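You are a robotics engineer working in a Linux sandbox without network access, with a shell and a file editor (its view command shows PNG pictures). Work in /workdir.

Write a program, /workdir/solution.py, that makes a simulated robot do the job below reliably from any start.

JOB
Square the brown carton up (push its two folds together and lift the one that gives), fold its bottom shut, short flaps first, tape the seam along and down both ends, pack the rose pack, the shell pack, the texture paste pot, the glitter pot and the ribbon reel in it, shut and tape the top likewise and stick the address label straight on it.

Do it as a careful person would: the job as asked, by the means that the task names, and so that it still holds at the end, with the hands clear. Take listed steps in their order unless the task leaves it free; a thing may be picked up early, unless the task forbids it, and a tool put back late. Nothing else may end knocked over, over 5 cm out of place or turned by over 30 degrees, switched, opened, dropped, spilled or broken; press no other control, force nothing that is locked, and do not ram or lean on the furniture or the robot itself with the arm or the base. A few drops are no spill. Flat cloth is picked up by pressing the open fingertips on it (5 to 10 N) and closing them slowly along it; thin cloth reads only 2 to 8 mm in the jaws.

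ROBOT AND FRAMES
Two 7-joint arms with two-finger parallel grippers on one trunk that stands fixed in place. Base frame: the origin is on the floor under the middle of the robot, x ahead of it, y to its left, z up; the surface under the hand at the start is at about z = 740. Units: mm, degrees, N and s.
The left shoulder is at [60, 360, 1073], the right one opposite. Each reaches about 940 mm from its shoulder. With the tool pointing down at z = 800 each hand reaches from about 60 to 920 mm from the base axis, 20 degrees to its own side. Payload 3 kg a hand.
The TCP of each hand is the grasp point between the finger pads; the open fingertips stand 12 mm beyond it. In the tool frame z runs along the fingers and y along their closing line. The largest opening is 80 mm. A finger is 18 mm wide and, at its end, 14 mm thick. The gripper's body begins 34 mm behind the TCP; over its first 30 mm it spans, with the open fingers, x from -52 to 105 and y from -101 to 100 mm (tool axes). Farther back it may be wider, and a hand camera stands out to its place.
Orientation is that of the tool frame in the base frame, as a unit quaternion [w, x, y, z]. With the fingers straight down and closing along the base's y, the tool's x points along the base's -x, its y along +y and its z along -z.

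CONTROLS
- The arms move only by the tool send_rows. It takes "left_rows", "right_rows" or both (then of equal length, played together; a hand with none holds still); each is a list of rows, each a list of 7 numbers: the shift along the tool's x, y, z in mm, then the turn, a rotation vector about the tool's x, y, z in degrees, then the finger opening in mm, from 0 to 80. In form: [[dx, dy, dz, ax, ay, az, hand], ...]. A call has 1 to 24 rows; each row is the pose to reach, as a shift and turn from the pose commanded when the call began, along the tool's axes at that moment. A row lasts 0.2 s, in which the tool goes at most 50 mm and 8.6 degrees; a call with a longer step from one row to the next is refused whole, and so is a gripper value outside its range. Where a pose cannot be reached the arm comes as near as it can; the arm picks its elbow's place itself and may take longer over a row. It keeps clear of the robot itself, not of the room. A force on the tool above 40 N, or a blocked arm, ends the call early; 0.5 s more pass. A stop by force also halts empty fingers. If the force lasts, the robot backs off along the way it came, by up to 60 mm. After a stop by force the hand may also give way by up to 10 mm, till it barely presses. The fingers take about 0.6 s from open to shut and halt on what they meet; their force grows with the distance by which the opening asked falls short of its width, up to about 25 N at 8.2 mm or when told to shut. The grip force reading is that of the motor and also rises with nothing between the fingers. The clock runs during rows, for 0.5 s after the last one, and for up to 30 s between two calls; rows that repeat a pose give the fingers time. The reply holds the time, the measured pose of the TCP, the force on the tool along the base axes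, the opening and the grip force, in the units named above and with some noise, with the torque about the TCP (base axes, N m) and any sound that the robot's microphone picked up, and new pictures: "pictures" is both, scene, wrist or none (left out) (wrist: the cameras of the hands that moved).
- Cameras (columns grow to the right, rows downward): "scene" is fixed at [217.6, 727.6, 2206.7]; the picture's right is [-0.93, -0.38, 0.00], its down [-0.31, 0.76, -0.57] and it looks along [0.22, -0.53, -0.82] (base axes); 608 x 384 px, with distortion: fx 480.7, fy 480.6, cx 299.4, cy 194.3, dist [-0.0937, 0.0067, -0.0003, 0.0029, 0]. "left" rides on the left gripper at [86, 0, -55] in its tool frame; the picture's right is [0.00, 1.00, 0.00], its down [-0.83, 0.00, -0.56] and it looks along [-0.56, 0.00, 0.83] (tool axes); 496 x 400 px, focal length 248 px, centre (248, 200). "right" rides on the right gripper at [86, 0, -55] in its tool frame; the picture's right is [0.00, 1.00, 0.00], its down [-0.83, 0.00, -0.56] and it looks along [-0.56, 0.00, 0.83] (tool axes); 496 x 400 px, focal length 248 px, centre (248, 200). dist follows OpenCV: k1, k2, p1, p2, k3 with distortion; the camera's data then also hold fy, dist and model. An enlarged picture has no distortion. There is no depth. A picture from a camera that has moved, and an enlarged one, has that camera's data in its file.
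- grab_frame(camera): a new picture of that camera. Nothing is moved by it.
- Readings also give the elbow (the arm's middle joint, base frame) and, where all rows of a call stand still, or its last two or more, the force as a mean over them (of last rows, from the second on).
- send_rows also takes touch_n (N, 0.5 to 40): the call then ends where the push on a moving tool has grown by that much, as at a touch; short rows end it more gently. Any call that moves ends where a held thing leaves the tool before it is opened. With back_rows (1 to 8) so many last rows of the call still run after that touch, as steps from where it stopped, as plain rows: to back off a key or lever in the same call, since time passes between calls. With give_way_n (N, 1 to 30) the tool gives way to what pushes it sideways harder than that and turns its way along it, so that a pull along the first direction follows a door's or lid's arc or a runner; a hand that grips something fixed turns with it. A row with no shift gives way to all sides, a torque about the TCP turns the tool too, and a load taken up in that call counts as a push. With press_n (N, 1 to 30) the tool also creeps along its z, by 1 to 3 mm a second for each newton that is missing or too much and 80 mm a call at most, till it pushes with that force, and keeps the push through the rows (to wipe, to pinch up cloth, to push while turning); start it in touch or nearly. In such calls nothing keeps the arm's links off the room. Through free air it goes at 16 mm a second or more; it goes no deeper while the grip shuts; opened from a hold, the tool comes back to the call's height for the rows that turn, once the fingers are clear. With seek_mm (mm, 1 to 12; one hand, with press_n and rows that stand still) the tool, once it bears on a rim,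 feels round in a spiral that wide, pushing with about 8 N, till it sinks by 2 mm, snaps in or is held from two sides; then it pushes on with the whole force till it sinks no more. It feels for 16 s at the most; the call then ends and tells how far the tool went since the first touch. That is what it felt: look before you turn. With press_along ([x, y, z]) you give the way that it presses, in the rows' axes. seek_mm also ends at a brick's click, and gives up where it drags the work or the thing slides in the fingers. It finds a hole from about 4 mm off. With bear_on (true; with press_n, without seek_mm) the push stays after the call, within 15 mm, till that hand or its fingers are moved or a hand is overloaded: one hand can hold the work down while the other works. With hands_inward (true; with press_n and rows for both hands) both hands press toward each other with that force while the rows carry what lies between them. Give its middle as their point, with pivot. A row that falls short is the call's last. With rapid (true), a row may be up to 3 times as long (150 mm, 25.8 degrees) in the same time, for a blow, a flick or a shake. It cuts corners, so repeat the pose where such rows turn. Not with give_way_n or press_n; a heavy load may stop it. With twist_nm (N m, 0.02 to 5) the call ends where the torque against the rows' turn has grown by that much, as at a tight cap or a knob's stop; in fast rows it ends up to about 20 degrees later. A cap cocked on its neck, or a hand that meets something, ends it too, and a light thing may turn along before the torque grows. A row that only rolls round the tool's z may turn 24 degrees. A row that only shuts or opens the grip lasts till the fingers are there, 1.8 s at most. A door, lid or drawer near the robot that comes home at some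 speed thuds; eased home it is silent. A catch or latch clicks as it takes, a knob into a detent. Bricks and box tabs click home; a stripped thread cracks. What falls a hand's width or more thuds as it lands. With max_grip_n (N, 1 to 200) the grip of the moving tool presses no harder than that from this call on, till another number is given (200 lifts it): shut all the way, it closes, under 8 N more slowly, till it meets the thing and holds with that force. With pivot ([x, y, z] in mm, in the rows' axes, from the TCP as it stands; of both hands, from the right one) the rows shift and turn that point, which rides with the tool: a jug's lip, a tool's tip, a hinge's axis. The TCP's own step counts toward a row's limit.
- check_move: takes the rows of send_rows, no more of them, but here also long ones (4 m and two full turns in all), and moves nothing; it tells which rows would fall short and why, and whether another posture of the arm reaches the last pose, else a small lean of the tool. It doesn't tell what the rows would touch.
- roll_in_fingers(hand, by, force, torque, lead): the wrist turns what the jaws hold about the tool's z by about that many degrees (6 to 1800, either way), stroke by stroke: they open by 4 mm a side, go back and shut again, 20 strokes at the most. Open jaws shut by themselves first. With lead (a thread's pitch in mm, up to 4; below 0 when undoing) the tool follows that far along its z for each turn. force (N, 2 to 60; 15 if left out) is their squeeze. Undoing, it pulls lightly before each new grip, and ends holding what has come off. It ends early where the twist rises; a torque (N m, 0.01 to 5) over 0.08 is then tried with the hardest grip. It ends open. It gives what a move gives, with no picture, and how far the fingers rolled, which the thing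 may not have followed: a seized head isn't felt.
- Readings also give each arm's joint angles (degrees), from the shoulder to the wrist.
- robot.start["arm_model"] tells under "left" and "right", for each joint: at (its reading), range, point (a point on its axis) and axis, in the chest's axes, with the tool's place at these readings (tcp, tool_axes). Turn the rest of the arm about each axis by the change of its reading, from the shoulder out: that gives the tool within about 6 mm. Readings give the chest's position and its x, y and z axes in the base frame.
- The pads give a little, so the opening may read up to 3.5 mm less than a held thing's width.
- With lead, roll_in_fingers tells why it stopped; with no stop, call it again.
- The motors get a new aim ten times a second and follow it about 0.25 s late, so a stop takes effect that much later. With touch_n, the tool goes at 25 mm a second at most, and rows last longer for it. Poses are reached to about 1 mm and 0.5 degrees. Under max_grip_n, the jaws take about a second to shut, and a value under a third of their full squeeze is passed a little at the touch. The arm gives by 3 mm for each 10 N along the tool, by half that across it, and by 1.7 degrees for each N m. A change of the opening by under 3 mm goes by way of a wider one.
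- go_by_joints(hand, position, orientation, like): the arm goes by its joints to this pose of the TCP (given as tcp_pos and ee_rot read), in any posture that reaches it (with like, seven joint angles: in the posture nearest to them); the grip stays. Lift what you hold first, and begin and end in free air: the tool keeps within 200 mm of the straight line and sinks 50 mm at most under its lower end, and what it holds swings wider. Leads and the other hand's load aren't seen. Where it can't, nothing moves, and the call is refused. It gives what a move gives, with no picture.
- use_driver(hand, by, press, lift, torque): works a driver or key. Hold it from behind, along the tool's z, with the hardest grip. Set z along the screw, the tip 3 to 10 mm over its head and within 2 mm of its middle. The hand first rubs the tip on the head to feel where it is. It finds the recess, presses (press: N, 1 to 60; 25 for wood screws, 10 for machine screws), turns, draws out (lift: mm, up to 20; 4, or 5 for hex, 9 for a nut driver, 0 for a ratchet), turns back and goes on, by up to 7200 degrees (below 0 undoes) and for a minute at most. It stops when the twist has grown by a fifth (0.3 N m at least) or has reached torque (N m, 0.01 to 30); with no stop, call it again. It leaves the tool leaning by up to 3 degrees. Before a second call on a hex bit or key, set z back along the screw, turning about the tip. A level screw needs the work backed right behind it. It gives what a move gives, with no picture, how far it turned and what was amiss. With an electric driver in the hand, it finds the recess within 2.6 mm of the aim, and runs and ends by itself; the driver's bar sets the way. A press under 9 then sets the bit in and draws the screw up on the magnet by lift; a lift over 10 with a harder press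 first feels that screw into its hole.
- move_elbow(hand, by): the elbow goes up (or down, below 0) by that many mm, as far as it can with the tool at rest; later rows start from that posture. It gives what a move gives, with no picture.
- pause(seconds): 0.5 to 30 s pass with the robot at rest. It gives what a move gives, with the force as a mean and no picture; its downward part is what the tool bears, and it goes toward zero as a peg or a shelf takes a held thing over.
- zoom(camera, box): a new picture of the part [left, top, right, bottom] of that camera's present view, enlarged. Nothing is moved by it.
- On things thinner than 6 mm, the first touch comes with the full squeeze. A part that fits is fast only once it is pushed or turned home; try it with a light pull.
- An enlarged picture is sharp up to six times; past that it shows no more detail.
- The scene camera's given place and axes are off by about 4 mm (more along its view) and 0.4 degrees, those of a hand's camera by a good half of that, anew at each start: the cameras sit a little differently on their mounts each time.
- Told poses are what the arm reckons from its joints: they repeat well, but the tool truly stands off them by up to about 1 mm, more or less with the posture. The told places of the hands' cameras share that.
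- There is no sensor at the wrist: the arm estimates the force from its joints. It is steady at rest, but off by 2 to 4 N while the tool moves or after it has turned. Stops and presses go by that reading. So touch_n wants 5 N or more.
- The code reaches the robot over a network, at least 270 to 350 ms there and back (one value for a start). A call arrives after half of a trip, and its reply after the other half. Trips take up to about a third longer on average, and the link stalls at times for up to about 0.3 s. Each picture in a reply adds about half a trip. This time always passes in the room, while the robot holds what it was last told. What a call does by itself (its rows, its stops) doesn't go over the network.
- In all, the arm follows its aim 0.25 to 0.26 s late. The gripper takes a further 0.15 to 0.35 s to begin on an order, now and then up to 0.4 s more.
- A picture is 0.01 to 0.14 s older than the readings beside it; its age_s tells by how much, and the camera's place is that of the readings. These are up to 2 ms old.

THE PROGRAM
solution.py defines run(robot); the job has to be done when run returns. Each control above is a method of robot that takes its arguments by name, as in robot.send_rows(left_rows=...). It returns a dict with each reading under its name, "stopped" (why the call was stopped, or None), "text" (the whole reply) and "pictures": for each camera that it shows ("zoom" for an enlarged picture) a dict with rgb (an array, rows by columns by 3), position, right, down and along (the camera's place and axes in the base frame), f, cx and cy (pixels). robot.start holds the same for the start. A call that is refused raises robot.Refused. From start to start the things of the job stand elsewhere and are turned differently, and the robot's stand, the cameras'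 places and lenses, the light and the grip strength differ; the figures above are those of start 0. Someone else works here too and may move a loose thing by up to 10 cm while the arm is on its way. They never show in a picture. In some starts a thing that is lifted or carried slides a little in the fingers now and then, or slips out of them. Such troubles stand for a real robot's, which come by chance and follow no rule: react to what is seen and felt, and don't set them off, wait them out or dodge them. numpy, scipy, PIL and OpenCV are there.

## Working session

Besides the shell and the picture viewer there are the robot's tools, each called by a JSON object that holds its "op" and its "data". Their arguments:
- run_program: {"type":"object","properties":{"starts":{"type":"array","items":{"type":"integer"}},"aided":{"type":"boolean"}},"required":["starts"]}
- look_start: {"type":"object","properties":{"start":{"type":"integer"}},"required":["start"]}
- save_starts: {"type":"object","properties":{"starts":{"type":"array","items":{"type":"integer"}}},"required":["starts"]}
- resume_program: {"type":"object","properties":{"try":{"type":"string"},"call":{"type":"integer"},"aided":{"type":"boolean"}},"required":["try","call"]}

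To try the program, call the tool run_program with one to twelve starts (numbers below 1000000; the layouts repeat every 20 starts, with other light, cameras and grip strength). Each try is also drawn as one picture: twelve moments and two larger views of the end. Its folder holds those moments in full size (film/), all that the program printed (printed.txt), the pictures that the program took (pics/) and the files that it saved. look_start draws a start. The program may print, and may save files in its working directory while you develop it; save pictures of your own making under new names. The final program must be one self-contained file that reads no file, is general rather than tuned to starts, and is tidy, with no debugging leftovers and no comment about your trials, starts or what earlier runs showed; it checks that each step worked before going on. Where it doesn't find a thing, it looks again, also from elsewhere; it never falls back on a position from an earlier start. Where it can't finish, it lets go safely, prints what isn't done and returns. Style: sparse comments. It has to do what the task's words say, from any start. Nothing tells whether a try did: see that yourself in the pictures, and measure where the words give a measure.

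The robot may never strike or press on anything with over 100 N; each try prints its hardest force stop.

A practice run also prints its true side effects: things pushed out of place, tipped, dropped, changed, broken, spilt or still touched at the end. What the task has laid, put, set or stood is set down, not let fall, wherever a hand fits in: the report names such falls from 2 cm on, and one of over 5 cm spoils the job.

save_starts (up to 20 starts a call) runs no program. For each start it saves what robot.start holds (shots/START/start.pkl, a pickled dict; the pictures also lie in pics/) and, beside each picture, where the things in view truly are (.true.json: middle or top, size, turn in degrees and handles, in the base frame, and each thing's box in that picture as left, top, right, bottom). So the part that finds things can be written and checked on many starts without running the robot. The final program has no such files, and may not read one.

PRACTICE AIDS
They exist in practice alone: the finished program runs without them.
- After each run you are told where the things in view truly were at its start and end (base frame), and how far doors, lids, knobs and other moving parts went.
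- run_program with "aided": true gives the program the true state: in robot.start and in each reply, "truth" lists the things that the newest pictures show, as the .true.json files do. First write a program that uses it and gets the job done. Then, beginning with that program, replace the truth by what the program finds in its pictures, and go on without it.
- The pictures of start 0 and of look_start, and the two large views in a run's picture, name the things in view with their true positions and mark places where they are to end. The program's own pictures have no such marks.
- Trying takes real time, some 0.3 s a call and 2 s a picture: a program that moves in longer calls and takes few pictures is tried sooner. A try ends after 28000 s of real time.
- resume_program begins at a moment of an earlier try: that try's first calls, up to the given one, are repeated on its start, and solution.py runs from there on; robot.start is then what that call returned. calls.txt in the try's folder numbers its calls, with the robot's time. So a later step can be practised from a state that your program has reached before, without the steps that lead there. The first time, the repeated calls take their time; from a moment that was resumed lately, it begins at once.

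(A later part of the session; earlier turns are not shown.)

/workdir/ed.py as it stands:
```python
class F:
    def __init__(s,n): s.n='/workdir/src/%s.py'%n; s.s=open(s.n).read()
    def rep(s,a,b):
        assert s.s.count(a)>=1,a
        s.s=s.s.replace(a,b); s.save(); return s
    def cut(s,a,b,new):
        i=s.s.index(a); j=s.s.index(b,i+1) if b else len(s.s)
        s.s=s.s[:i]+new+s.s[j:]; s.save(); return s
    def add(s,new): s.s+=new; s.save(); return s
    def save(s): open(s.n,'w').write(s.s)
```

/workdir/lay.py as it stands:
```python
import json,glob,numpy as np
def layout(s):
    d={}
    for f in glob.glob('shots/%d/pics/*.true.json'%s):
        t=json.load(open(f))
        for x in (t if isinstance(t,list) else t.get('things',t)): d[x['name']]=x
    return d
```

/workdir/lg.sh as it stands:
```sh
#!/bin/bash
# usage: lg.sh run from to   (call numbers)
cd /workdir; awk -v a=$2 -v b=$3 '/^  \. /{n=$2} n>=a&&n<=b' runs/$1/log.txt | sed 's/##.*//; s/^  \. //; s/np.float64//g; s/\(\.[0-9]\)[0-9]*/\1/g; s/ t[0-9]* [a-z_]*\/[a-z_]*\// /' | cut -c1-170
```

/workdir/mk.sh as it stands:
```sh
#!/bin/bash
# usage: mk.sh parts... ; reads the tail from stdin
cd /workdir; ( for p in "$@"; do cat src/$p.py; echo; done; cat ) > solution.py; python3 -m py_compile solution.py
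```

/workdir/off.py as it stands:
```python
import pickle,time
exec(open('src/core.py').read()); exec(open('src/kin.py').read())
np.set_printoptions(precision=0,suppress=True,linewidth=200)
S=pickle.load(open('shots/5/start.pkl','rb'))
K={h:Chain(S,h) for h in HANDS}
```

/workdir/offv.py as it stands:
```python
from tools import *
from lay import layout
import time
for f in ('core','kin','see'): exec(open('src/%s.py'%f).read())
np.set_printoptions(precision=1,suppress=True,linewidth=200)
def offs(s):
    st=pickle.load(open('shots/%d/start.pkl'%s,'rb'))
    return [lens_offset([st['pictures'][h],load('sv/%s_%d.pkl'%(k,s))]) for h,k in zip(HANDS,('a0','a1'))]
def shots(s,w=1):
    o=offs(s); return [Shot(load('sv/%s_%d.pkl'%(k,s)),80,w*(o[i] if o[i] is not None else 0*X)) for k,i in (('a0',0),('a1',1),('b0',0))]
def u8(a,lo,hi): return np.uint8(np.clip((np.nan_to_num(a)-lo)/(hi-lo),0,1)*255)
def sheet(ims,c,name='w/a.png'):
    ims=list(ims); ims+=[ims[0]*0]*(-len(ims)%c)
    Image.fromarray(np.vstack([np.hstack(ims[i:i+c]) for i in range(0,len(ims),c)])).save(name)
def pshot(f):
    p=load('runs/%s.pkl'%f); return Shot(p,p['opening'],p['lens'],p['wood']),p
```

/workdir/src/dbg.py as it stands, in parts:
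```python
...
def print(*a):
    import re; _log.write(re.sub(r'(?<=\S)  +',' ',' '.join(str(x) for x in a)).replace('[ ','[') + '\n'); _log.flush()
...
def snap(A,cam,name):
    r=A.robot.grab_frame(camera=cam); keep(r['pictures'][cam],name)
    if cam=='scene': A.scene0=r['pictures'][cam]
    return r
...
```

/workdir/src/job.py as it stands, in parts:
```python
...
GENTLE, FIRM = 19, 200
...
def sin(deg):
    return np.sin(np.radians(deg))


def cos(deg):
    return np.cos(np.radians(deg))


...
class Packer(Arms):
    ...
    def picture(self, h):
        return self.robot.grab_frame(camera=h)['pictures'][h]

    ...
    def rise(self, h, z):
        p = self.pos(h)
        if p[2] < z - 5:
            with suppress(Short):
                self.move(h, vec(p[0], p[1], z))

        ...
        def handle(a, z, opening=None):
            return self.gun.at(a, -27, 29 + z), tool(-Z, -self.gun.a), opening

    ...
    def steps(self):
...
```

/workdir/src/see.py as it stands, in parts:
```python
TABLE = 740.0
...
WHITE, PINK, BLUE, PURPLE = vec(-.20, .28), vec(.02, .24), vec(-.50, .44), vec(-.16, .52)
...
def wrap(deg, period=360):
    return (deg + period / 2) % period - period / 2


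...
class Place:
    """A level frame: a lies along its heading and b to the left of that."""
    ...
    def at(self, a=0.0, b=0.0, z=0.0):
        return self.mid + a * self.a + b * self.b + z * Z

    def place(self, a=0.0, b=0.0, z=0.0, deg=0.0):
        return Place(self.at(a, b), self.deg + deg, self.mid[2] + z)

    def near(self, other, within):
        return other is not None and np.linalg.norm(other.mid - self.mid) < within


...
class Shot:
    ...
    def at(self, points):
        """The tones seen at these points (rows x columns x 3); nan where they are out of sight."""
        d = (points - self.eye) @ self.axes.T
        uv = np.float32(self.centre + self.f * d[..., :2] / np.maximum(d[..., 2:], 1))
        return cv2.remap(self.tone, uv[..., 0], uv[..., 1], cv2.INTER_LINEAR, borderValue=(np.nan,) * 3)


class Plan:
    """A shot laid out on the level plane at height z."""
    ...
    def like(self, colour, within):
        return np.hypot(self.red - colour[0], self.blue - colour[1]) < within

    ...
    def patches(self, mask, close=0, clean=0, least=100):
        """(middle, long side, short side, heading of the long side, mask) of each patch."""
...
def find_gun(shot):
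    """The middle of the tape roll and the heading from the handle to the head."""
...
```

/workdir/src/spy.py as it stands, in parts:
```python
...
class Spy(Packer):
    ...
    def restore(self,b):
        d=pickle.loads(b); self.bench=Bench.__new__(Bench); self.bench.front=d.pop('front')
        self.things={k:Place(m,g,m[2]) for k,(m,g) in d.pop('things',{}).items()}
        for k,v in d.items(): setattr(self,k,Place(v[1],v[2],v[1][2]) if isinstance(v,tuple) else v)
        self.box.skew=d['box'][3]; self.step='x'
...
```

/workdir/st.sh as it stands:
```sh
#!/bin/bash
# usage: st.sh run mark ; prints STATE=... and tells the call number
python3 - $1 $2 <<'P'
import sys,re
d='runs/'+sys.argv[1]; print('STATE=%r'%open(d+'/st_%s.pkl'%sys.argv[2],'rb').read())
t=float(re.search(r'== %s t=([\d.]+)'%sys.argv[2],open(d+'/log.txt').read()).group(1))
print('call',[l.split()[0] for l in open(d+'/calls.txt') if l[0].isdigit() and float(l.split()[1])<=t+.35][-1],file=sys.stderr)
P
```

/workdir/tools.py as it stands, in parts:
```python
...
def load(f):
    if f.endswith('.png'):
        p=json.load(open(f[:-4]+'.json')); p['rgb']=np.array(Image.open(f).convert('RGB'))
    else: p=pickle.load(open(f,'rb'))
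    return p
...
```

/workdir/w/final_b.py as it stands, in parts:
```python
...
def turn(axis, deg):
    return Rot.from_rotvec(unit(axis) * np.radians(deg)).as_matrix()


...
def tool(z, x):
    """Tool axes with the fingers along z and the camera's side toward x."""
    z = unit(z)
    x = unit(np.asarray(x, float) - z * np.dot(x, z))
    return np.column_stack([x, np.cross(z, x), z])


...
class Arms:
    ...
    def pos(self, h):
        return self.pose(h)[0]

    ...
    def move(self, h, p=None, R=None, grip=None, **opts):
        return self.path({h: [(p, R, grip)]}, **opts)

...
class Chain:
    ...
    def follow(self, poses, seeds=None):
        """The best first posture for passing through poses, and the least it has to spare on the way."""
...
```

View /workdir/w/a.png

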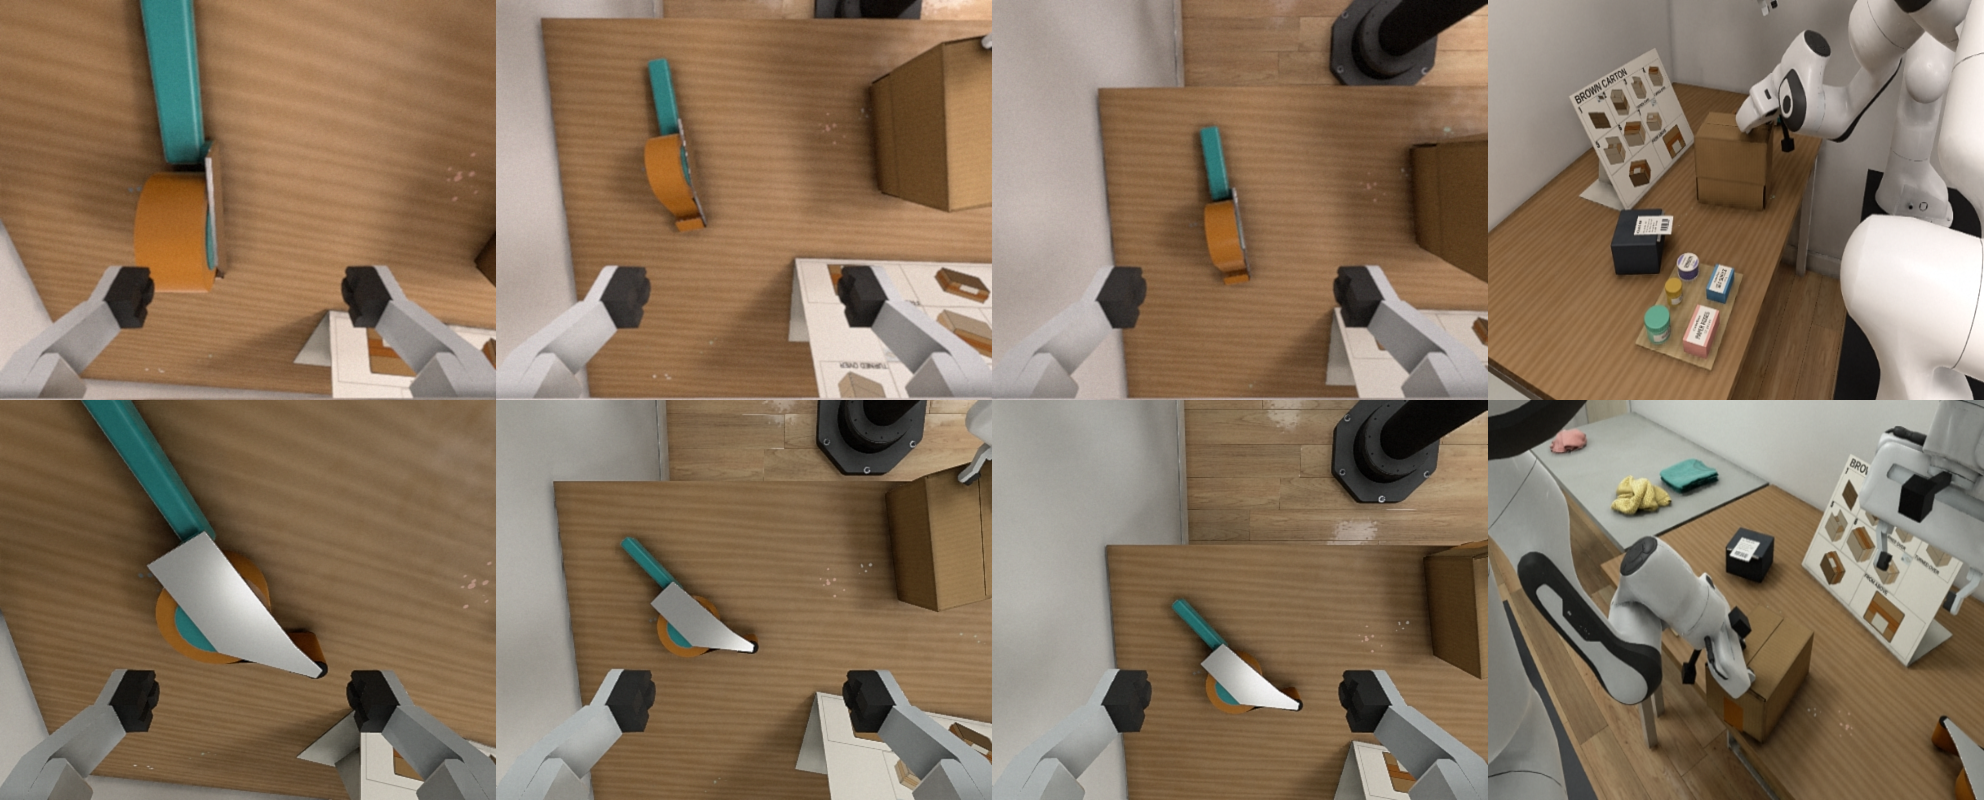

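```bash
cd /workdir; python3 - <<'E'
from offv import *
ims=[]
for f in ['094_start347/p%d'%i for i in (12,13,14,15,17)]+['094_start351/p%d'%i for i in (131,132,133,134,136)]:
    sh,p=pshot(f); x=([x for x in p['truth'] if 'gun' in x['name']] or [x])[0]
    plan=Plan(sh,TABLE+38,step=1.5); out=[]
    for mid,long,short,deg,m in plan.patches((plan.red < -0.6) & (plan.blue > 0.05), close=3, clean=4, least=1200):
        out.append((mid[:2].round().tolist(),round(long),round(short),round(float(m.sum())*2.25/long,1),round(deg)))
    print(f,sh.eye.round(),x['centre'],x['yaw'],out)
    c=np.array(x['centre']); plan=Plan(sh,TABLE+38,c-200,c+200,1.6)
    ims.append(np.dstack([u8(plan.red-plan.blue,-1,1),255*np.uint8((plan.red-plan.blue<-0.3)),255*np.uint8((plan.red-plan.blue>0.4))]))
sheet(ims,5)
E
```

```text
094_start347/p12 [ 445. -631.  974.] [560.0, -588.0, 769.0] 10.0 [([606.0, -567.0], 76, 75, 61.2, 90), ([486.0, -618.0], 116, 21, 20.5, 10)]
094_start347/p13 [ 442. -626.  974.] [570.0, -661.0, 786.0] 10.0 [([491.0, -671.0], 110, 36, 31.7, 10)]
094_start347/p14 [ 582. -541. 1220.] [570.0, -661.0, 786.0] 10.0 [([488.0, -672.0], 117, 33, 31.3, 7)]
094_start347/p15 [ 470. -630. 1220.] [570.0, -661.0, 786.0] 10.0 [([487.0, -675.0], 126, 34, 30.1, 11)]
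094_start347/p17 [ 626. -471. 1220.] [570.0, -661.0, 786.0] 10.0 [([510.0, -668.0], 65, 35, 30.4, 6)]
094_start351/p131 [ 559. -647.  974.] [673.0, -601.0, 769.0] 14.0 [([719.0, -576.0], 77, 77, 62.6, 63), ([600.0, -636.0], 118, 21, 20.8, 14)]
094_start351/p132 [ 558. -649.  973.] [678.0, -662.0, 767.0] 44.0 [([599.0, -706.0], 100, 26, 24.7, 43)]
094_start351/p133 [ 580. -542. 1220.] [678.0, -662.0, 767.0] 44.0 [([594.0, -712.0], 106, 24, 23.6, 43)]
094_start351/p134 [ 471. -633. 1221.] [678.0, -662.0, 767.0] 44.0 [([595.0, -711.0], 113, 26, 24.9, 42)]
094_start351/p136 [ 626. -473. 1221.] [678.0, -662.0, 767.0] 44.0 [([594.0, -712.0], 103, 26, 24.4, 43)]
```

View /workdir/w/a.png

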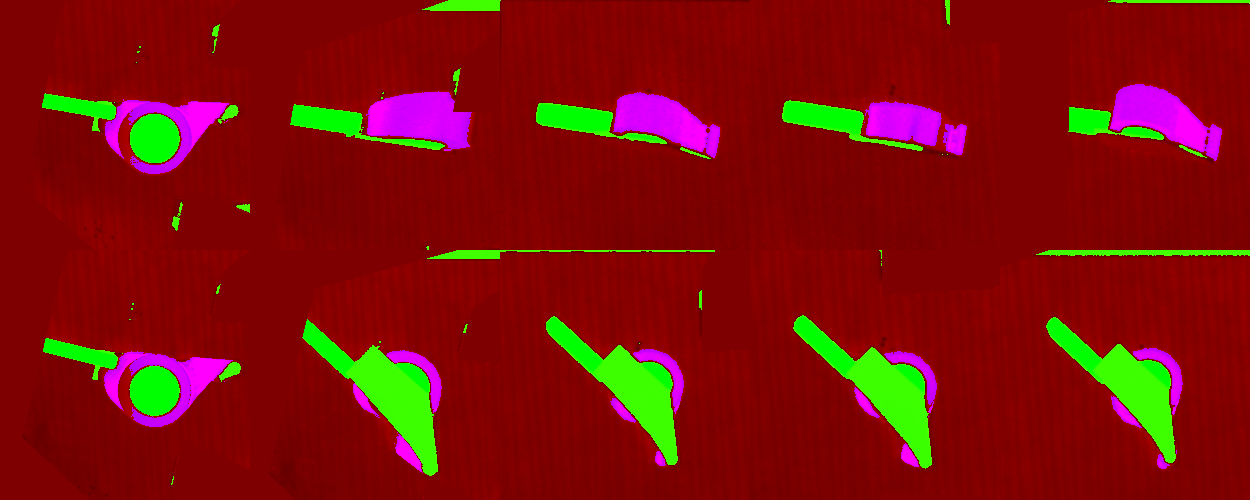

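```bash
cd /workdir; python3 - <<'E'
from ed import F
s=F('see')
s.cut("def find_gun(shot):","def gun_in_hand",'''def find_gun(shot):
    """The middle of the tape roll and the heading from the handle to the head, as if the gun lay the right way up."""
    def teal(z):
        plan = Plan(shot, z, step=1.5)
        return plan.patches((plan.red < -0.6) & (plan.blue > 0.05), close=3, clean=4, least=1200)

    guns = [Place(mid, wrap(deg + way), TABLE).place(122, 27) for mid, long, short, deg, _ in teal(TABLE + 38)
            if long > 85 and short < 50 for way in (0, 180)]
    for hub, long, short, *_ in teal(TABLE + 55):
        for gun in guns:
            if 62 < short and long < 84 and gun.near(Place(hub, 0, TABLE), 30):
                return Place(hub, gun.deg, TABLE)
    for gun in guns:
        head = Plan(shot, TABLE + 38, gun.at(0, -27) - 55, gun.at(0, -27) + 55)
        if head.seen.mean() > 0.8 and np.mean(head.red - head.blue > 0.4) > 0.08 and np.mean(head.red < -0.6) < 0.18:
            gun.fallen = 'back' if head.like(WHITE, 0.17).mean() > 0.22 else 'side'
            return gun
    return None


''')
j=F('job')
j.rep('''    def take_gun(self):''','''    def right_gun(self):
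        """A gun on its edge is tipped over. One upside down is hung by its handle's end, turned about and laid down."""
        gun = self.gun.place(0, -27)

        def over(a, b, z, opening=None, way=-1):
            return gun.at(a, b, z), tool(-Z, way * gun.a), opening

        if self.gun.fallen == 'side':
            self.path({'right': [over(0, -65, 180, 0), over(0, -65, 95)]}, speed=100)
            self.move('right', *over(0, 25, 95), speed=40)
            return
        foot = np.clip(730 - gun.mid[0], -50, 115)
        turns = [[(gun.at(foot, 0, 310), turn(Z, by * t) @ tool(-Z, -gun.a)) for t in (0, 0.5, 1)] for by in (-180, 180)]
        self.move('right', *over(-160, 0, 90, 56))
        if not self.move('right', *over(-160, 0, 34), touch_n=12):
            self.move('right', grip=0, hold=2, max_grip_n=FIRM)
            self.path({'right': [over(-130, 0, 150)] + max(turns, key=lambda poses: self.chain['right'].follow(poses)[1])}, speed=80)
            self.move('right', gun.at(foot, 0, 250), touch_n=6)
            length = self.pos('right')[2] - TABLE
            self.path({'right': [(gun.at(foot - length * cos(deg), 0, length * sin(deg)),) for deg in range(87, 0, -10)]}, speed=60)
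            self.move('right', grip=56, hold=2)

    def take_gun(self):''')
j.rep('''            self.move('right', *handle(-73, 55, 56))
''','''            if self.gun.fallen:
                self.right_gun()
                continue
            self.move('right', *handle(-73, 55, 56))
''')
j.rep('''        for _ in range(6):
            self.rise('right', 1060)''','''        for _ in range(10):
            self.rise('right', 1060)''')
E
python3 - <<'E'
from offv import *
for f in ['094_start347/p%d'%i for i in range(12,19)]+['094_start351/p%d'%i for i in range(129,138)]:
    sh,p=pshot(f); g=find_gun(sh)
    if g:
        head = Plan(sh, TABLE + 38, g.at(0, -27) - 55, g.at(0, -27) + 55)
        print(f,g.fallen,g.mid,round(g.deg),'seen %.2f orange %.2f teal %.2f grey %.2f'%(head.seen.mean(),np.mean(head.red - head.blue > 0.4),np.mean(head.red < -0.6),head.like(WHITE,.17).mean()))
    else: print(f,None)
E
(./st.sh 094_start351 fold2; cat <<'E'
class G(Spy):
    def path(self,*a,**k):
        r=super().path(*a,**k)
        if 'right_gun' in [x.name for x in traceback.extract_stack()]: self.picture('right'); snap(self,'scene','s%02d'%self.count)
        return r
def run(robot):
    A=G(robot); A.restore(STATE); A.gun_home=A.gun.at(-61,-27,29),tool(-Z,-A.gun.a); A.grip['right']=80; steps(A,'tape2','tape2')
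E
) | ./mk.sh core kin see job dbg spy
```

```text
094_start347/p12 None [ 593.  -572.8  740. ] 10 seen 1.00 orange 0.26 teal 0.33 grey 0.00
094_start347/p13 side [ 605.9 -622.3  740. ] 10 seen 1.00 orange 0.53 teal 0.01 grey 0.05
094_start347/p14 side [ 605.4 -630.1  740. ] 7 seen 1.00 orange 0.55 teal 0.01 grey 0.04
094_start347/p15 side [ 601.4 -625.2  740. ] 11 seen 1.00 orange 0.49 teal 0.00 grey 0.07
094_start347/p16 None
094_start347/p17 None
094_start347/p18 side [ 604.3 -627.5  740. ] 7 seen 1.00 orange 0.48 teal 0.05 grey 0.03
094_start351/p129 None [ 715.2 -554.8  740. ] 18 seen 1.00 orange 0.24 teal 0.33 grey 0.00
094_start351/p130 None [ 705.9 -582.1  740. ] 14 seen 1.00 orange 0.22 teal 0.35 grey 0.00
094_start351/p131 None [ 705.5 -582.5  740. ] 14 seen 1.00 orange 0.25 teal 0.33 grey 0.00
094_start351/p132 None
094_start351/p133 None
094_start351/p134 None
094_start351/p135 None
094_start351/p136 None
094_start351/p137 Nonecall 615
```

{"op": "resume_program", "data": {"try": "094_start351", "call": 642, "aided": true}}

```text
start 351: the program ran to its end; ended at 1682 s after 46 calls; force stops 0; side effects: ck carton back top is still touched; ck carton front top is still touched; ck flowers was dropped, not set down; ck ribbon was dropped, not set down; rose pack was let fall 20 cm into its place; texture paste pot was let fall 3 cm into its place; picture: runs/095_start351/film.png
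truly, at the start (base frame, mm): brown carton middle [618.0, -166.0, 742.0], turned -103.0 degrees; rose pack middle [527.0, 223.0, 761.0], turned -92.0 degrees; brown carton inside top [574.0, -156.0, 813.0], turned -103.0 degrees; shell pack middle [524.0, 103.0, 759.0], turned -92.0 degrees; texture paste pot middle [617.0, 240.0, 766.0], turned -92.0 degrees; glitter pot middle [615.0, 160.0, 765.0], turned -92.0 degrees; ribbon reel middle [613.0, 80.0, 759.0], turned -92.0 degrees; address label middle [773.0, 106.0, 815.0], turned -65.0 degrees; brown carton left bottom flap middle [544.0, -118.0, 748.0], turned to 0.0 degrees (shut 90.0, open 0.0); order board middle [570.0, 161.0, 743.0], turned -92.0 degrees; brown carton front bottom flap middle [533.0, -147.0, 742.0], turned to 0.0 degrees (shut 90.0, open 0.0); brown carton left wall middle [624.0, -136.0, 748.0], turned to 2.0 degrees (shut 90.0, open 0.0); brown carton back bottom flap middle [503.0, -283.0, 751.0], turned to 0.0 degrees (shut 90.0, open 0.0); brown carton back wall middle [587.0, -302.0, 751.0], turned to 178.0 degrees (shut 90.0, open 0.0); brown carton right bottom flap middle [500.0, -313.0, 744.0], turned to -0.0 degrees (shut 90.0, open 0.0); brown carton right wall middle [580.0, -332.0, 744.0], turned to 2.0 degrees (shut 90.0, open 0.0)
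truly, at the end (base frame, mm): brown carton middle [569.0, -263.0, 792.0], turned -167.0 degrees; address label middle [773.0, 106.0, 815.0], turned -65.0 degrees; brown carton right top flap middle [485.0, -208.0, 839.0], turned to 90.0 degrees (shut 90.0, open 0.0); brown carton back top flap middle [538.0, -159.0, 843.0], turned to 90.3 degrees (shut 90.0, open 0.0); brown carton front top flap middle [561.0, -228.0, 843.0], turned to 90.3 degrees (shut 90.0, open 0.0); brown carton right wall middle [450.0, -217.0, 792.0], turned to 87.6 degrees (shut 90.0, open 0.0); brown carton back wall middle [530.0, -125.0, 792.0], turned to 92.4 degrees (shut 90.0, open 0.0); brown carton left top flap middle [614.0, -180.0, 839.0], turned to 90.0 degrees (shut 90.0, open 0.0); brown carton left wall middle [649.0, -170.0, 792.0], turned to 87.6 degrees (shut 90.0, open 0.0); order board middle [570.0, 161.0, 743.0], turned -92.0 degrees; teal tape gun middle [678.0, -662.0, 767.0], turned 44.0 degrees
truly, parts that move: brown carton left bottom flap turns from 90 (shut) to 0 (open) degrees: 0 at the start, 0 to 112.6 on the way, 89.7 at the end; brown carton front bottom flap turns from 90 (shut) to 0 (open) degrees: 0 at the start, -0.2 to 90.3 on the way, 90 at the end; brown carton left wall turns from 90 (shut) to 0 (open) degrees: 2 at the start, 2 to 135 on the way, 87.6 at the end; brown carton back bottom flap turns from 90 (shut) to 0 (open) degrees: 0 at the start, -1.5 to 90.3 on the way, 90 at the end; brown carton back wall turns from 90 (shut) to 0 (open) degrees: 178 at the start, 45 to 178 on the way, 92.4 at the end; brown carton right bottom flap turns from 90 (shut) to 0 (open) degrees: -0 at the start, -0 to 114.1 on the way, 89.7 at the end; brown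 carton right wall turns from 90 (shut) to 0 (open) degrees: 2 at the start, 2 to 135 on the way, 87.6 at the end; brown carton back top flap turns from 90 (shut) to 0 (open) degrees: 0 at the start, -98.3 to 90.3 on the way, 90.3 at the end
```

```bash
cd /workdir; python3 - <<'E'
from offv import *
for f in ['094_start351/p%d'%i for i in range(132,138)]:
    sh,p=pshot(f); plan = Plan(sh, TABLE+38, step=1.5)
    for mid,long,short,deg,_ in plan.patches((plan.red < -0.6) & (plan.blue > 0.05), close=3, clean=4, least=1200):
      for way in (0,180):
        g=Place(mid, wrap(deg + way), TABLE).place(122, 27)
        head = Plan(sh, TABLE + 38, g.at(0, -27) - 55, g.at(0, -27) + 55)
        print(f,round(long),g.mid,round(g.deg),'seen %.2f orange %.2f teal %.2f grey %.2f'%(head.seen.mean(),np.mean(head.red - head.blue > 0.4),np.mean(head.red < -0.6),head.like(WHITE,.17).mean()),head.tone[27,27].round(2).tolist())
E
```

```text
094_start351/p132 100 [ 670.4 -603.8  740. ] 43 seen 1.00 orange 0.06 teal 0.04 grey 0.63 [0.7900000214576721, -0.20999999344348907, 0.33000001311302185]
094_start351/p132 100 [ 527.8 -808.9  740. ] -137 seen 0.00 orange 0.00 teal 0.00 grey 0.00 [0.0, 0.0, 0.0]
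094_start351/p133 106 [ 666.1 -609.7  740. ] 43 seen 1.00 orange 0.05 teal 0.05 grey 0.62 [0.25, -0.2199999988079071, 0.3100000023841858]
094_start351/p133 106 [ 522.7 -814.4  740. ] -137 seen 1.00 orange 0.00 teal 0.00 grey 0.11 [-0.029999999329447746, 0.009999999776482582, -0.009999999776482582]
094_start351/p134 113 [ 667. -609.  740.] 42 seen 1.00 orange 0.07 teal 0.05 grey 0.61 [0.6899999976158142, -0.20999999344348907, 0.3100000023841858]
094_start351/p134 113 [ 522.8 -813.1  740. ] -138 seen 1.00 orange 0.00 teal 0.01 grey 0.04 [-0.07999999821186066, 0.029999999329447746, -0.029999999329447746]
094_start351/p135 109 [ 666.4 -610.5  740. ] 43 seen 1.00 orange 0.04 teal 0.06 grey 0.63 [0.4399999976158142, -0.20999999344348907, 0.30000001192092896]
094_start351/p135 109 [ 525.3 -816.7  740. ] -137 seen 0.59 orange 0.00 teal 0.01 grey 0.00 [0.029999999329447746, 0.009999999776482582, -0.009999999776482582]
094_start351/p136 103 [ 665.2 -609.2  740. ] 43 seen 1.00 orange 0.07 teal 0.05 grey 0.61 [0.25999999046325684, -0.2199999988079071, 0.3199999928474426]
094_start351/p136 103 [ 521.9 -813.9  740. ] -137 seen 0.70 orange 0.00 teal 0.00 grey 0.00 [-0.05000000074505806, 0.029999999329447746, -0.029999999329447746]
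094_start351/p137 127 [ 670.8 -599.9  740. ] 42 seen 0.80 orange 0.17 teal 0.01 grey 0.40 [0.25999999046325684, -0.20999999344348907, 0.3100000023841858]
094_start351/p137 127 [ 525.  -802.9  740. ] -138 seen 1.00 orange 0.00 teal 0.02 grey 0.00 [-0.11999999731779099, 0.03999999910593033, -0.03999999910593033]
```

```bash
cd /workdir; python3 - <<'E'
from ed import F
s=F('see')
s.cut("        if head.seen.mean() > 0.8 and","    return None\n\n\ndef gun_in_hand",'''        tape, plate = np.mean(head.red - head.blue > 0.4), head.like(WHITE, 0.17).mean()
        if head.seen.mean() > 0.85 and tape > 0.01 and tape + plate > 0.3 and np.mean(head.red < -0.6) < 0.18:
            gun.fallen = 'back' if plate > tape else 'side'
            return gun
''')
E
grep -n "def find_gun" -A24 src/see.py; grep -n "def right_gun" -A3 src/job.py
python3 - <<'E'
from offv import *
print([(g:=find_gun(pshot(f)[0])) and str(g.fallen) for f in ['094_start347/p%d'%i for i in range(12,19)]+['094_start351/p%d'%i for i in range(129,138)]])
E
cat > w/gun.py <<'E'
class G(Spy):
    def path(self,*a,**k):
        r=super().path(*a,**k)
        if 'right_gun' in [x.name for x in traceback.extract_stack()]: self.picture('right'); snap(self,'scene','s%02d'%self.count)
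        return r
def run(robot):
    A=G(robot); A.restore(STATE); A.gun_home=A.gun.at(-61,-27,29),tool(-Z,-A.gun.a); A.grip['right']=80; steps(A,STEP,STEP)
E
(./st.sh 094_start351 fold2; echo "STEP='tape2'"; cat w/gun.py) | ./mk.sh core kin see job dbg spy
```

```text
229:def find_gun(shot):
230-    """The middle of the tape roll and the heading from the handle to the head, as if the gun lay the right way up."""
231-    def teal(z):
232-        plan = Plan(shot, z, step=1.5)
233-        return plan.patches((plan.red < -0.6) & (plan.blue > 0.05), close=3, clean=4, least=1200)
234-
235-    guns = [Place(mid, wrap(deg + way), TABLE).place(122, 27) for mid, long, short, deg, _ in teal(TABLE + 38)
236-            if long > 85 and short < 50 for way in (0, 180)]
237-    for hub, long, short, *_ in teal(TABLE + 55):
238-        for gun in guns:
239-            if 62 < short and long < 84 and gun.near(Place(hub, 0, TABLE), 30):
240-                return Place(hub, gun.deg, TABLE)
241-    for gun in guns:
242-        head = Plan(shot, TABLE + 38, gun.at(0, -27) - 55, gun.at(0, -27) + 55)
243-        tape, plate = np.mean(head.red - head.blue > 0.4), head.like(WHITE, 0.17).mean()
244-        if head.seen.mean() > 0.85 and tape > 0.01 and tape + plate > 0.3 and np.mean(head.red < -0.6) < 0.18:
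245-            gun.fallen = 'back' if plate > tape else 'side'
246-            return gun
247-    return None
248-
249-
250-def gun_in_hand(shot, p, R):
251-    """The gun's droop about the closing line and its place along the fingers, from the handle's apparent width."""
252-    rows = np.arange(10, 260, 2)
253-    tone = shot.tone[rows]
373:    def right_gun(self):
374-        """A gun on its edge is tipped over. One upside down is hung by its handle's end, turned about and laid down."""
375-        gun = self.gun.place(0, -27)
376-
['None', 'side', 'side', 'side', None, None, 'side', 'None', 'None', 'None', 'back', 'back', 'back', 'back', 'back', None]call 615
```

{"op": "resume_program", "data": {"try": "094_start351", "call": 642, "aided": true}}

```text
start 351: the program ran to its end; ended at 1771 s after 93 calls; force stops 0; side effects: ck gun on the floor; ck carton back top is still touched; ck carton front top is still touched; ck flowers was dropped, not set down; ck ribbon was dropped, not set down; rose pack was let fall 20 cm into its place; picture: runs/096_start351/film.png
truly, at the start (base frame, mm): brown carton middle [618.0, -166.0, 742.0], turned -103.0 degrees; rose pack middle [527.0, 223.0, 761.0], turned -92.0 degrees; brown carton inside top [574.0, -156.0, 813.0], turned -103.0 degrees; shell pack middle [524.0, 103.0, 759.0], turned -92.0 degrees; texture paste pot middle [617.0, 240.0, 766.0], turned -92.0 degrees; glitter pot middle [615.0, 160.0, 765.0], turned -92.0 degrees; ribbon reel middle [613.0, 80.0, 759.0], turned -92.0 degrees; address label middle [773.0, 106.0, 815.0], turned -65.0 degrees; brown carton left bottom flap middle [544.0, -118.0, 748.0], turned to 0.0 degrees (shut 90.0, open 0.0); order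 board middle [570.0, 161.0, 743.0], turned -92.0 degrees; brown carton front bottom flap middle [533.0, -147.0, 742.0], turned to 0.0 degrees (shut 90.0, open 0.0); brown carton left wall middle [624.0, -136.0, 748.0], turned to 2.0 degrees (shut 90.0, open 0.0); brown carton back bottom flap middle [503.0, -283.0, 751.0], turned to 0.0 degrees (shut 90.0, open 0.0); brown carton back wall middle [587.0, -302.0, 751.0], turned to 178.0 degrees (shut 90.0, open 0.0); brown carton right bottom flap middle [500.0, -313.0, 744.0], turned to -0.0 degrees (shut 90.0, open 0.0); brown carton right wall middle [580.0, -332.0, 744.0], turned to 2.0 degrees (shut 90.0, open 0.0)
truly, at the end (base frame, mm): brown carton middle [569.0, -263.0, 792.0], turned -167.0 degrees; address label middle [773.0, 106.0, 815.0], turned -65.0 degrees; brown carton right top flap middle [485.0, -208.0, 839.0], turned to 90.0 degrees (shut 90.0, open 0.0); brown carton back top flap middle [538.0, -160.0, 843.0], turned to 90.3 degrees (shut 90.0, open 0.0); brown carton front top flap middle [561.0, -228.0, 843.0], turned to 90.3 degrees (shut 90.0, open 0.0); brown carton right wall middle [450.0, -217.0, 792.0], turned to 87.6 degrees (shut 90.0, open 0.0); brown carton back wall middle [530.0, -125.0, 792.0], turned to 92.4 degrees (shut 90.0, open 0.0); brown carton left top flap middle [614.0, -180.0, 839.0], turned to 90.0 degrees (shut 90.0, open 0.0); brown carton left wall middle [649.0, -170.0, 792.0], turned to 87.6 degrees (shut 90.0, open 0.0); order board middle [570.0, 161.0, 743.0], turned -92.0 degrees
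truly, parts that move: brown carton left bottom flap turns from 90 (shut) to 0 (open) degrees: 0 at the start, 0 to 0 on the way, 0 at the end; brown carton front bottom flap turns from 90 (shut) to 0 (open) degrees: 0 at the start, 0 to 90 on the way, 90 at the end; brown carton left wall turns from 90 (shut) to 0 (open) degrees: 2 at the start, 2 to 87.6 on the way, 87.6 at the end; brown carton back bottom flap turns from 90 (shut) to 0 (open) degrees: 0 at the start, 0 to 0 on the way, 0 at the end; brown carton back wall turns from 90 (shut) to 0 (open) degrees: 178 at the start, 92.4 to 178 on the way, 92.4 at the end; brown carton right bottom flap turns from 90 (shut) to 0 (open) degrees: -0 at the start, -0 to -0 on the way, -0 at the end; brown carton right wall turns from 90 (shut) to 0 (open) degrees: 2 at the start, 2 to 87.6 on the way, 87.6 at the end; brown carton right top flap turns from 90 (shut) to 0 (open) degrees: 90 at the start, 90 to 90 on the way, 90 at the end
```

```bash
cd /workdir; ./lg.sh 096_start351 1 93 | grep -v "^  p[0-9]\|true \[" | cut -c1-130; python3 - <<'E'
from offv import *
import glob
fs=sorted(glob.glob('runs/096_start351/s*.png'))[:6]
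ims=[cv2.resize(np.array(load(f.replace('/s','/p').replace('.png','.pkl'))['rgb']),(310,250)) for f in fs]+[cv2.resize(np.array(Image.open(f).convert('RGB')),(310,250)) for f in fs]
sheet(ims,len(fs))
E
```

```text
1 rise:713 | r [640 -626 1061] F[0 1 1] w80.0 
2 ready:179 | r [650 -602 1060] F[1 0 0] w80.0 
3 take_gun:1033 | r [651 -603 919] F[0 1 1] w80.0 
5 rise:713 | r [651 -603 1060] F[0 0 0] w80.0 
6 ready:179 | r [637 -540 1135] F[0 0 0] w80.0 
8 ready:179 | r [630 -678 1059] F[0 0 1] w80.0 
9 take_gun:1033 | r [631 -678 919] F[0 0 0] w80.0 
11 rise:713 | r [631 -679 1060] F[0 1 -1] w80.0 
12 ready:179 | r [636 -540 1134] F[-1 1 0] w80.0 
14 ready:179 | r [630 -679 1058] F[1 0 0] w80.0 
15 take_gun:1033 | r [630 -679 919] F[0 0 1] w80.0 
17 rise:713 | r [631 -679 1060] F[0 -1 0] w80.0 
18 ready:179 | r [636 -540 1134] F[0 1 1] w80.0 
20 ready:179 | r [630 -678 1059] F[0 0 0] w80.0 
21 take_gun:1033 | r [630 -678 919] F[0 0 0] w80.0 
23 rise:713 | r [630 -677 1060] F[0 -1 -1] w80.0 
24 ready:179 | r [636 -540 1136] F[-1 0 0] w80.0 
26 ready:179 | r [630 -679 1059] F[0 0 -1] w80.0 
27 take_gun:1033 | r [631 -678 919] F[0 0 -1] w80.0 
29 rise:713 | r [631 -677 1060] F[1 0 0] w80.0 
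30 ready:179 | r [636 -540 1135] F[0 0 0] w80.0 
32 ready:179 | r [630 -679 1059] F[0 0 -1] w80.0 
33 take_gun:1033 | r [630 -678 919] F[0 -1 0] w80.0 
35 rise:713 | r [631 -678 1060] F[0 -1 -2] w80.0 
36 ready:179 | r [636 -539 1135] F[-1 0 1] w80.0 
38 ready:179 | r [630 -679 1059] F[1 -1 0] w80.0 
39 take_gun:1033 | r [631 -678 919] F[0 0 -1] w80.0 
41 rise:713 | r [631 -678 1060] F[0 0 1] w80.0 
42 ready:179 | r [636 -541 1135] F[-1 0 1] w80.0 
44 ready:179 | r [631 -679 1059] F[0 -1 0] w80.0 
45 take_gun:1033 | r [630 -678 920] F[0 -1 -1] w80.0 
47 rise:713 | r [630 -678 1060] F[0 0 0] w80.0 
48 ready:179 | r [637 -540 1135] F[-1 0 0] w80.0 
50 ready:179 | r [630 -679 1059] F[0 -1 1] w80.0 
51 take_gun:1033 | r [631 -678 919] F[-1 -2 1] w80.0 
53 right_gun:1015 | r [574 -736 830] F[0 1 1] w56.2 
56 right_gun:1016 | r [573 -737 774] F[-1 0 -1] w56.2 
59 right_gun:1017 | r [573 -737 774] F[0 0 0] w21.8 
62 right_gun:1018 | r [718 -598 1049] F[0 0 -3] w21.8 
63 right_gun:1018 | r [718 -597 1050] F[0 0 -2] w21.8 
    moved teal tape gun [678. -662. 767.] -> [637. -652. 961.] -136.0 144 [848.0, 1075.0]
66 right_gun:1019 | r [719 -597 990] F[0 2 -6] w21.8 
    moved teal tape gun [637. -652. 961.] -> [638. -652. 901.] -136.0 144 [787.0, 1015.0]
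69 right_gun:1021 | r [566 -742 874] F[-1 9 2] w25.7 
70 right_gun:1021 | r [542 -767 779] F[3 11 14] w31.6 
    moved teal tape gun [638. -652. 901.] -> [421. -788. 755.] -163.0 176 [716.0, 795.0]
73 right_gun:1022 | r [540 -769 770] F[0 4 3] w56.2 
    moved teal tape gun [421. -788. 755.] -> [411. -782. 737.] -168.0 127 [637.0, 838.0]
76 rise:713 | r [540 -769 1059] F[1 0 0] w56.2 heard: thud, thud
77 jump:162 JUMP | r [635 -677 1059] F[0 0 -3] w56.2 
78 take_gun:1033 | r [636 -677 919] F[0 0 -1] w80.0 
80 rise:713 | r [635 -676 1060] F[-3 0 -2] w80.0 
81 ready:179 | r [636 -540 1135] F[-2 1 -2] w80.0 
83 ready:179 | r [527 -630 1134] F[-1 0 -2] w80.0 
85 ready:179 | r [647 -630 1159] F[0 1 -1] w80.0 
87 ready:179 | r [694 -470 1145] F[-1 1 -2] w80.0 
89 jump:162 JUMP | r [526 -470 1135] F[-1 1 -2] w80.0 
FAILED tape2 Stuck('the tape gun is not to be seen') tape:1059/use_gun:1075/take_gun:1034/search:740
```

View /workdir/w/a.png

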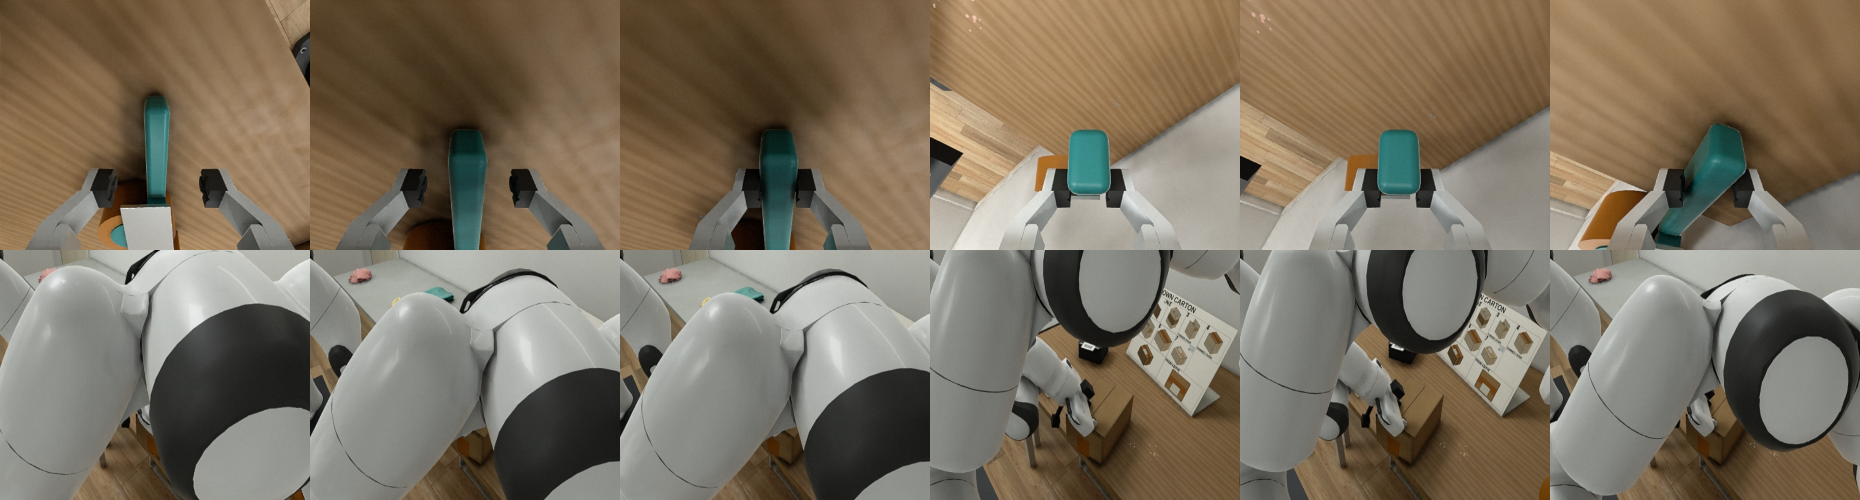

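```bash
cd /workdir; python3 - <<'E'
from offv import *
for f in ['096_start351/p%02d'%i for i in (1,3,5,17)]:
    sh,p=pshot(f); plan = Plan(sh, TABLE+38, step=1.5)
    for mid,long,short,deg,_ in plan.patches((plan.red < -0.6) & (plan.blue > 0.05), close=3, clean=4, least=1200):
        g=Place(mid, wrap(deg,180), TABLE).place(122, 27)
        head = Plan(sh, TABLE + 38, g.at(0, -27) - 55, g.at(0, -27) + 55)
        print(f,round(long),round(short),g.mid,round(g.deg),'seen %.2f orange %.3f teal %.2f grey %.2f'%(head.seen.mean(),np.mean(head.red - head.blue > 0.4),np.mean(head.red < -0.6),head.like(WHITE,.17).mean()))
E
cat mock.py | head -30; grep -n "gun_home" src/*.py | cut -c1-140
```

```text
096_start351/p01 75 27 [ 678.6 -595.5  740. ] 43 seen 1.00 orange 0.060 teal 0.03 grey 0.64
096_start351/p03 114 20 [ 669.2 -607.5  740. ] 44 seen 1.00 orange 0.009 teal 0.06 grey 0.66
096_start351/p05 113 20 [ 669.5 -607.1  740. ] 44 seen 1.00 orange 0.009 teal 0.06 grey 0.66
096_start351/p17 113 20 [ 669.6 -607.2  740. ] 44 seen 1.00 orange 0.010 teal 0.06 grey 0.66
import sys,traceback
exec(open('off.py').read()); exec(open('src/see.py').read()); exec(open('src/job.py').read())
from lay import layout
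B=pickle.load(open('w/benches.pkl','rb')); ST=pickle.load(open('w/stations.pkl','rb'))
LIM=5
class Rb:
    start=S
    class Refused(Exception): pass
class Mock(Packer):
    def __init__(s):
        super().__init__(Rb); s.last=dict(S,stopped=None,text='heard: rip snap'); s.low={}; s.jumps=[]; s.rowsn=0
    def put(s,h,p,R,q):
        s.last[h+'_tcp_pos']=p; s.last[h+'_ee_rot']=quat(R); s.last[h+'_joint angles']=q; s.aim[h]=(p,R)
    def who(s):
        st=[x for x in traceback.extract_stack() if x.name not in('who','play','path','move','jump','ready','<module>','go','roll','both','rise')]
        return '/'.join(x.name for x in st[-2:])+':%d'%st[-1].lineno
    def play(s,tracks,jolts=0,**o):
        for h,t in tracks.items():
            q=s.joints(h)[None]; p0,R0=s.pose(h)
            for i,(p,R,g) in enumerate(t):
                if i<len(t)-1 and np.linalg.norm(p-p0)<50 and np.linalg.norm(R-R0)<.3: continue
                p0,R0=p,R; q,sp=s.chain[h].inverse(p,R,q,7)
                if sp[0]<LIM: k=h[0]+' '+s.who()+' j%d'%(np.argmin(np.r_[np.minimum(q[0]-s.chain[h].lo,s.chain[h].hi-q[0]),(q[0,3]-28)/2])+1); s.low[k]=min(s.low.get(k,99),round(sp[0]))
            s.put(h,p,R,q[0]); s.grip[h]=g; s.last[h+'_grip_width']=max(g,22) if 'gun' in s.who() else g
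        return o.get('touch_n',99)<10
    def jump(s,h,p,R,like):
        s.jumps.append('%s %s %.0f'%(h[0],s.who(),np.abs(like-s.joints(h)).max())); s.put(h,p,R,like)
        sp=s.chain[h].inverse(p,R,like[None],3)[1][0]
        if sp<5: s.low[h[0]+' J '+s.who()]=round(sp)
    def shot(s,h): return None
src/job.py:72:        self.things, self.packed, self.gun_home = {}, [], None
src/job.py:418:                self.gun_home = self.taken_at['right'] = self.gun_home or handle(-61, 0)[:2]
```

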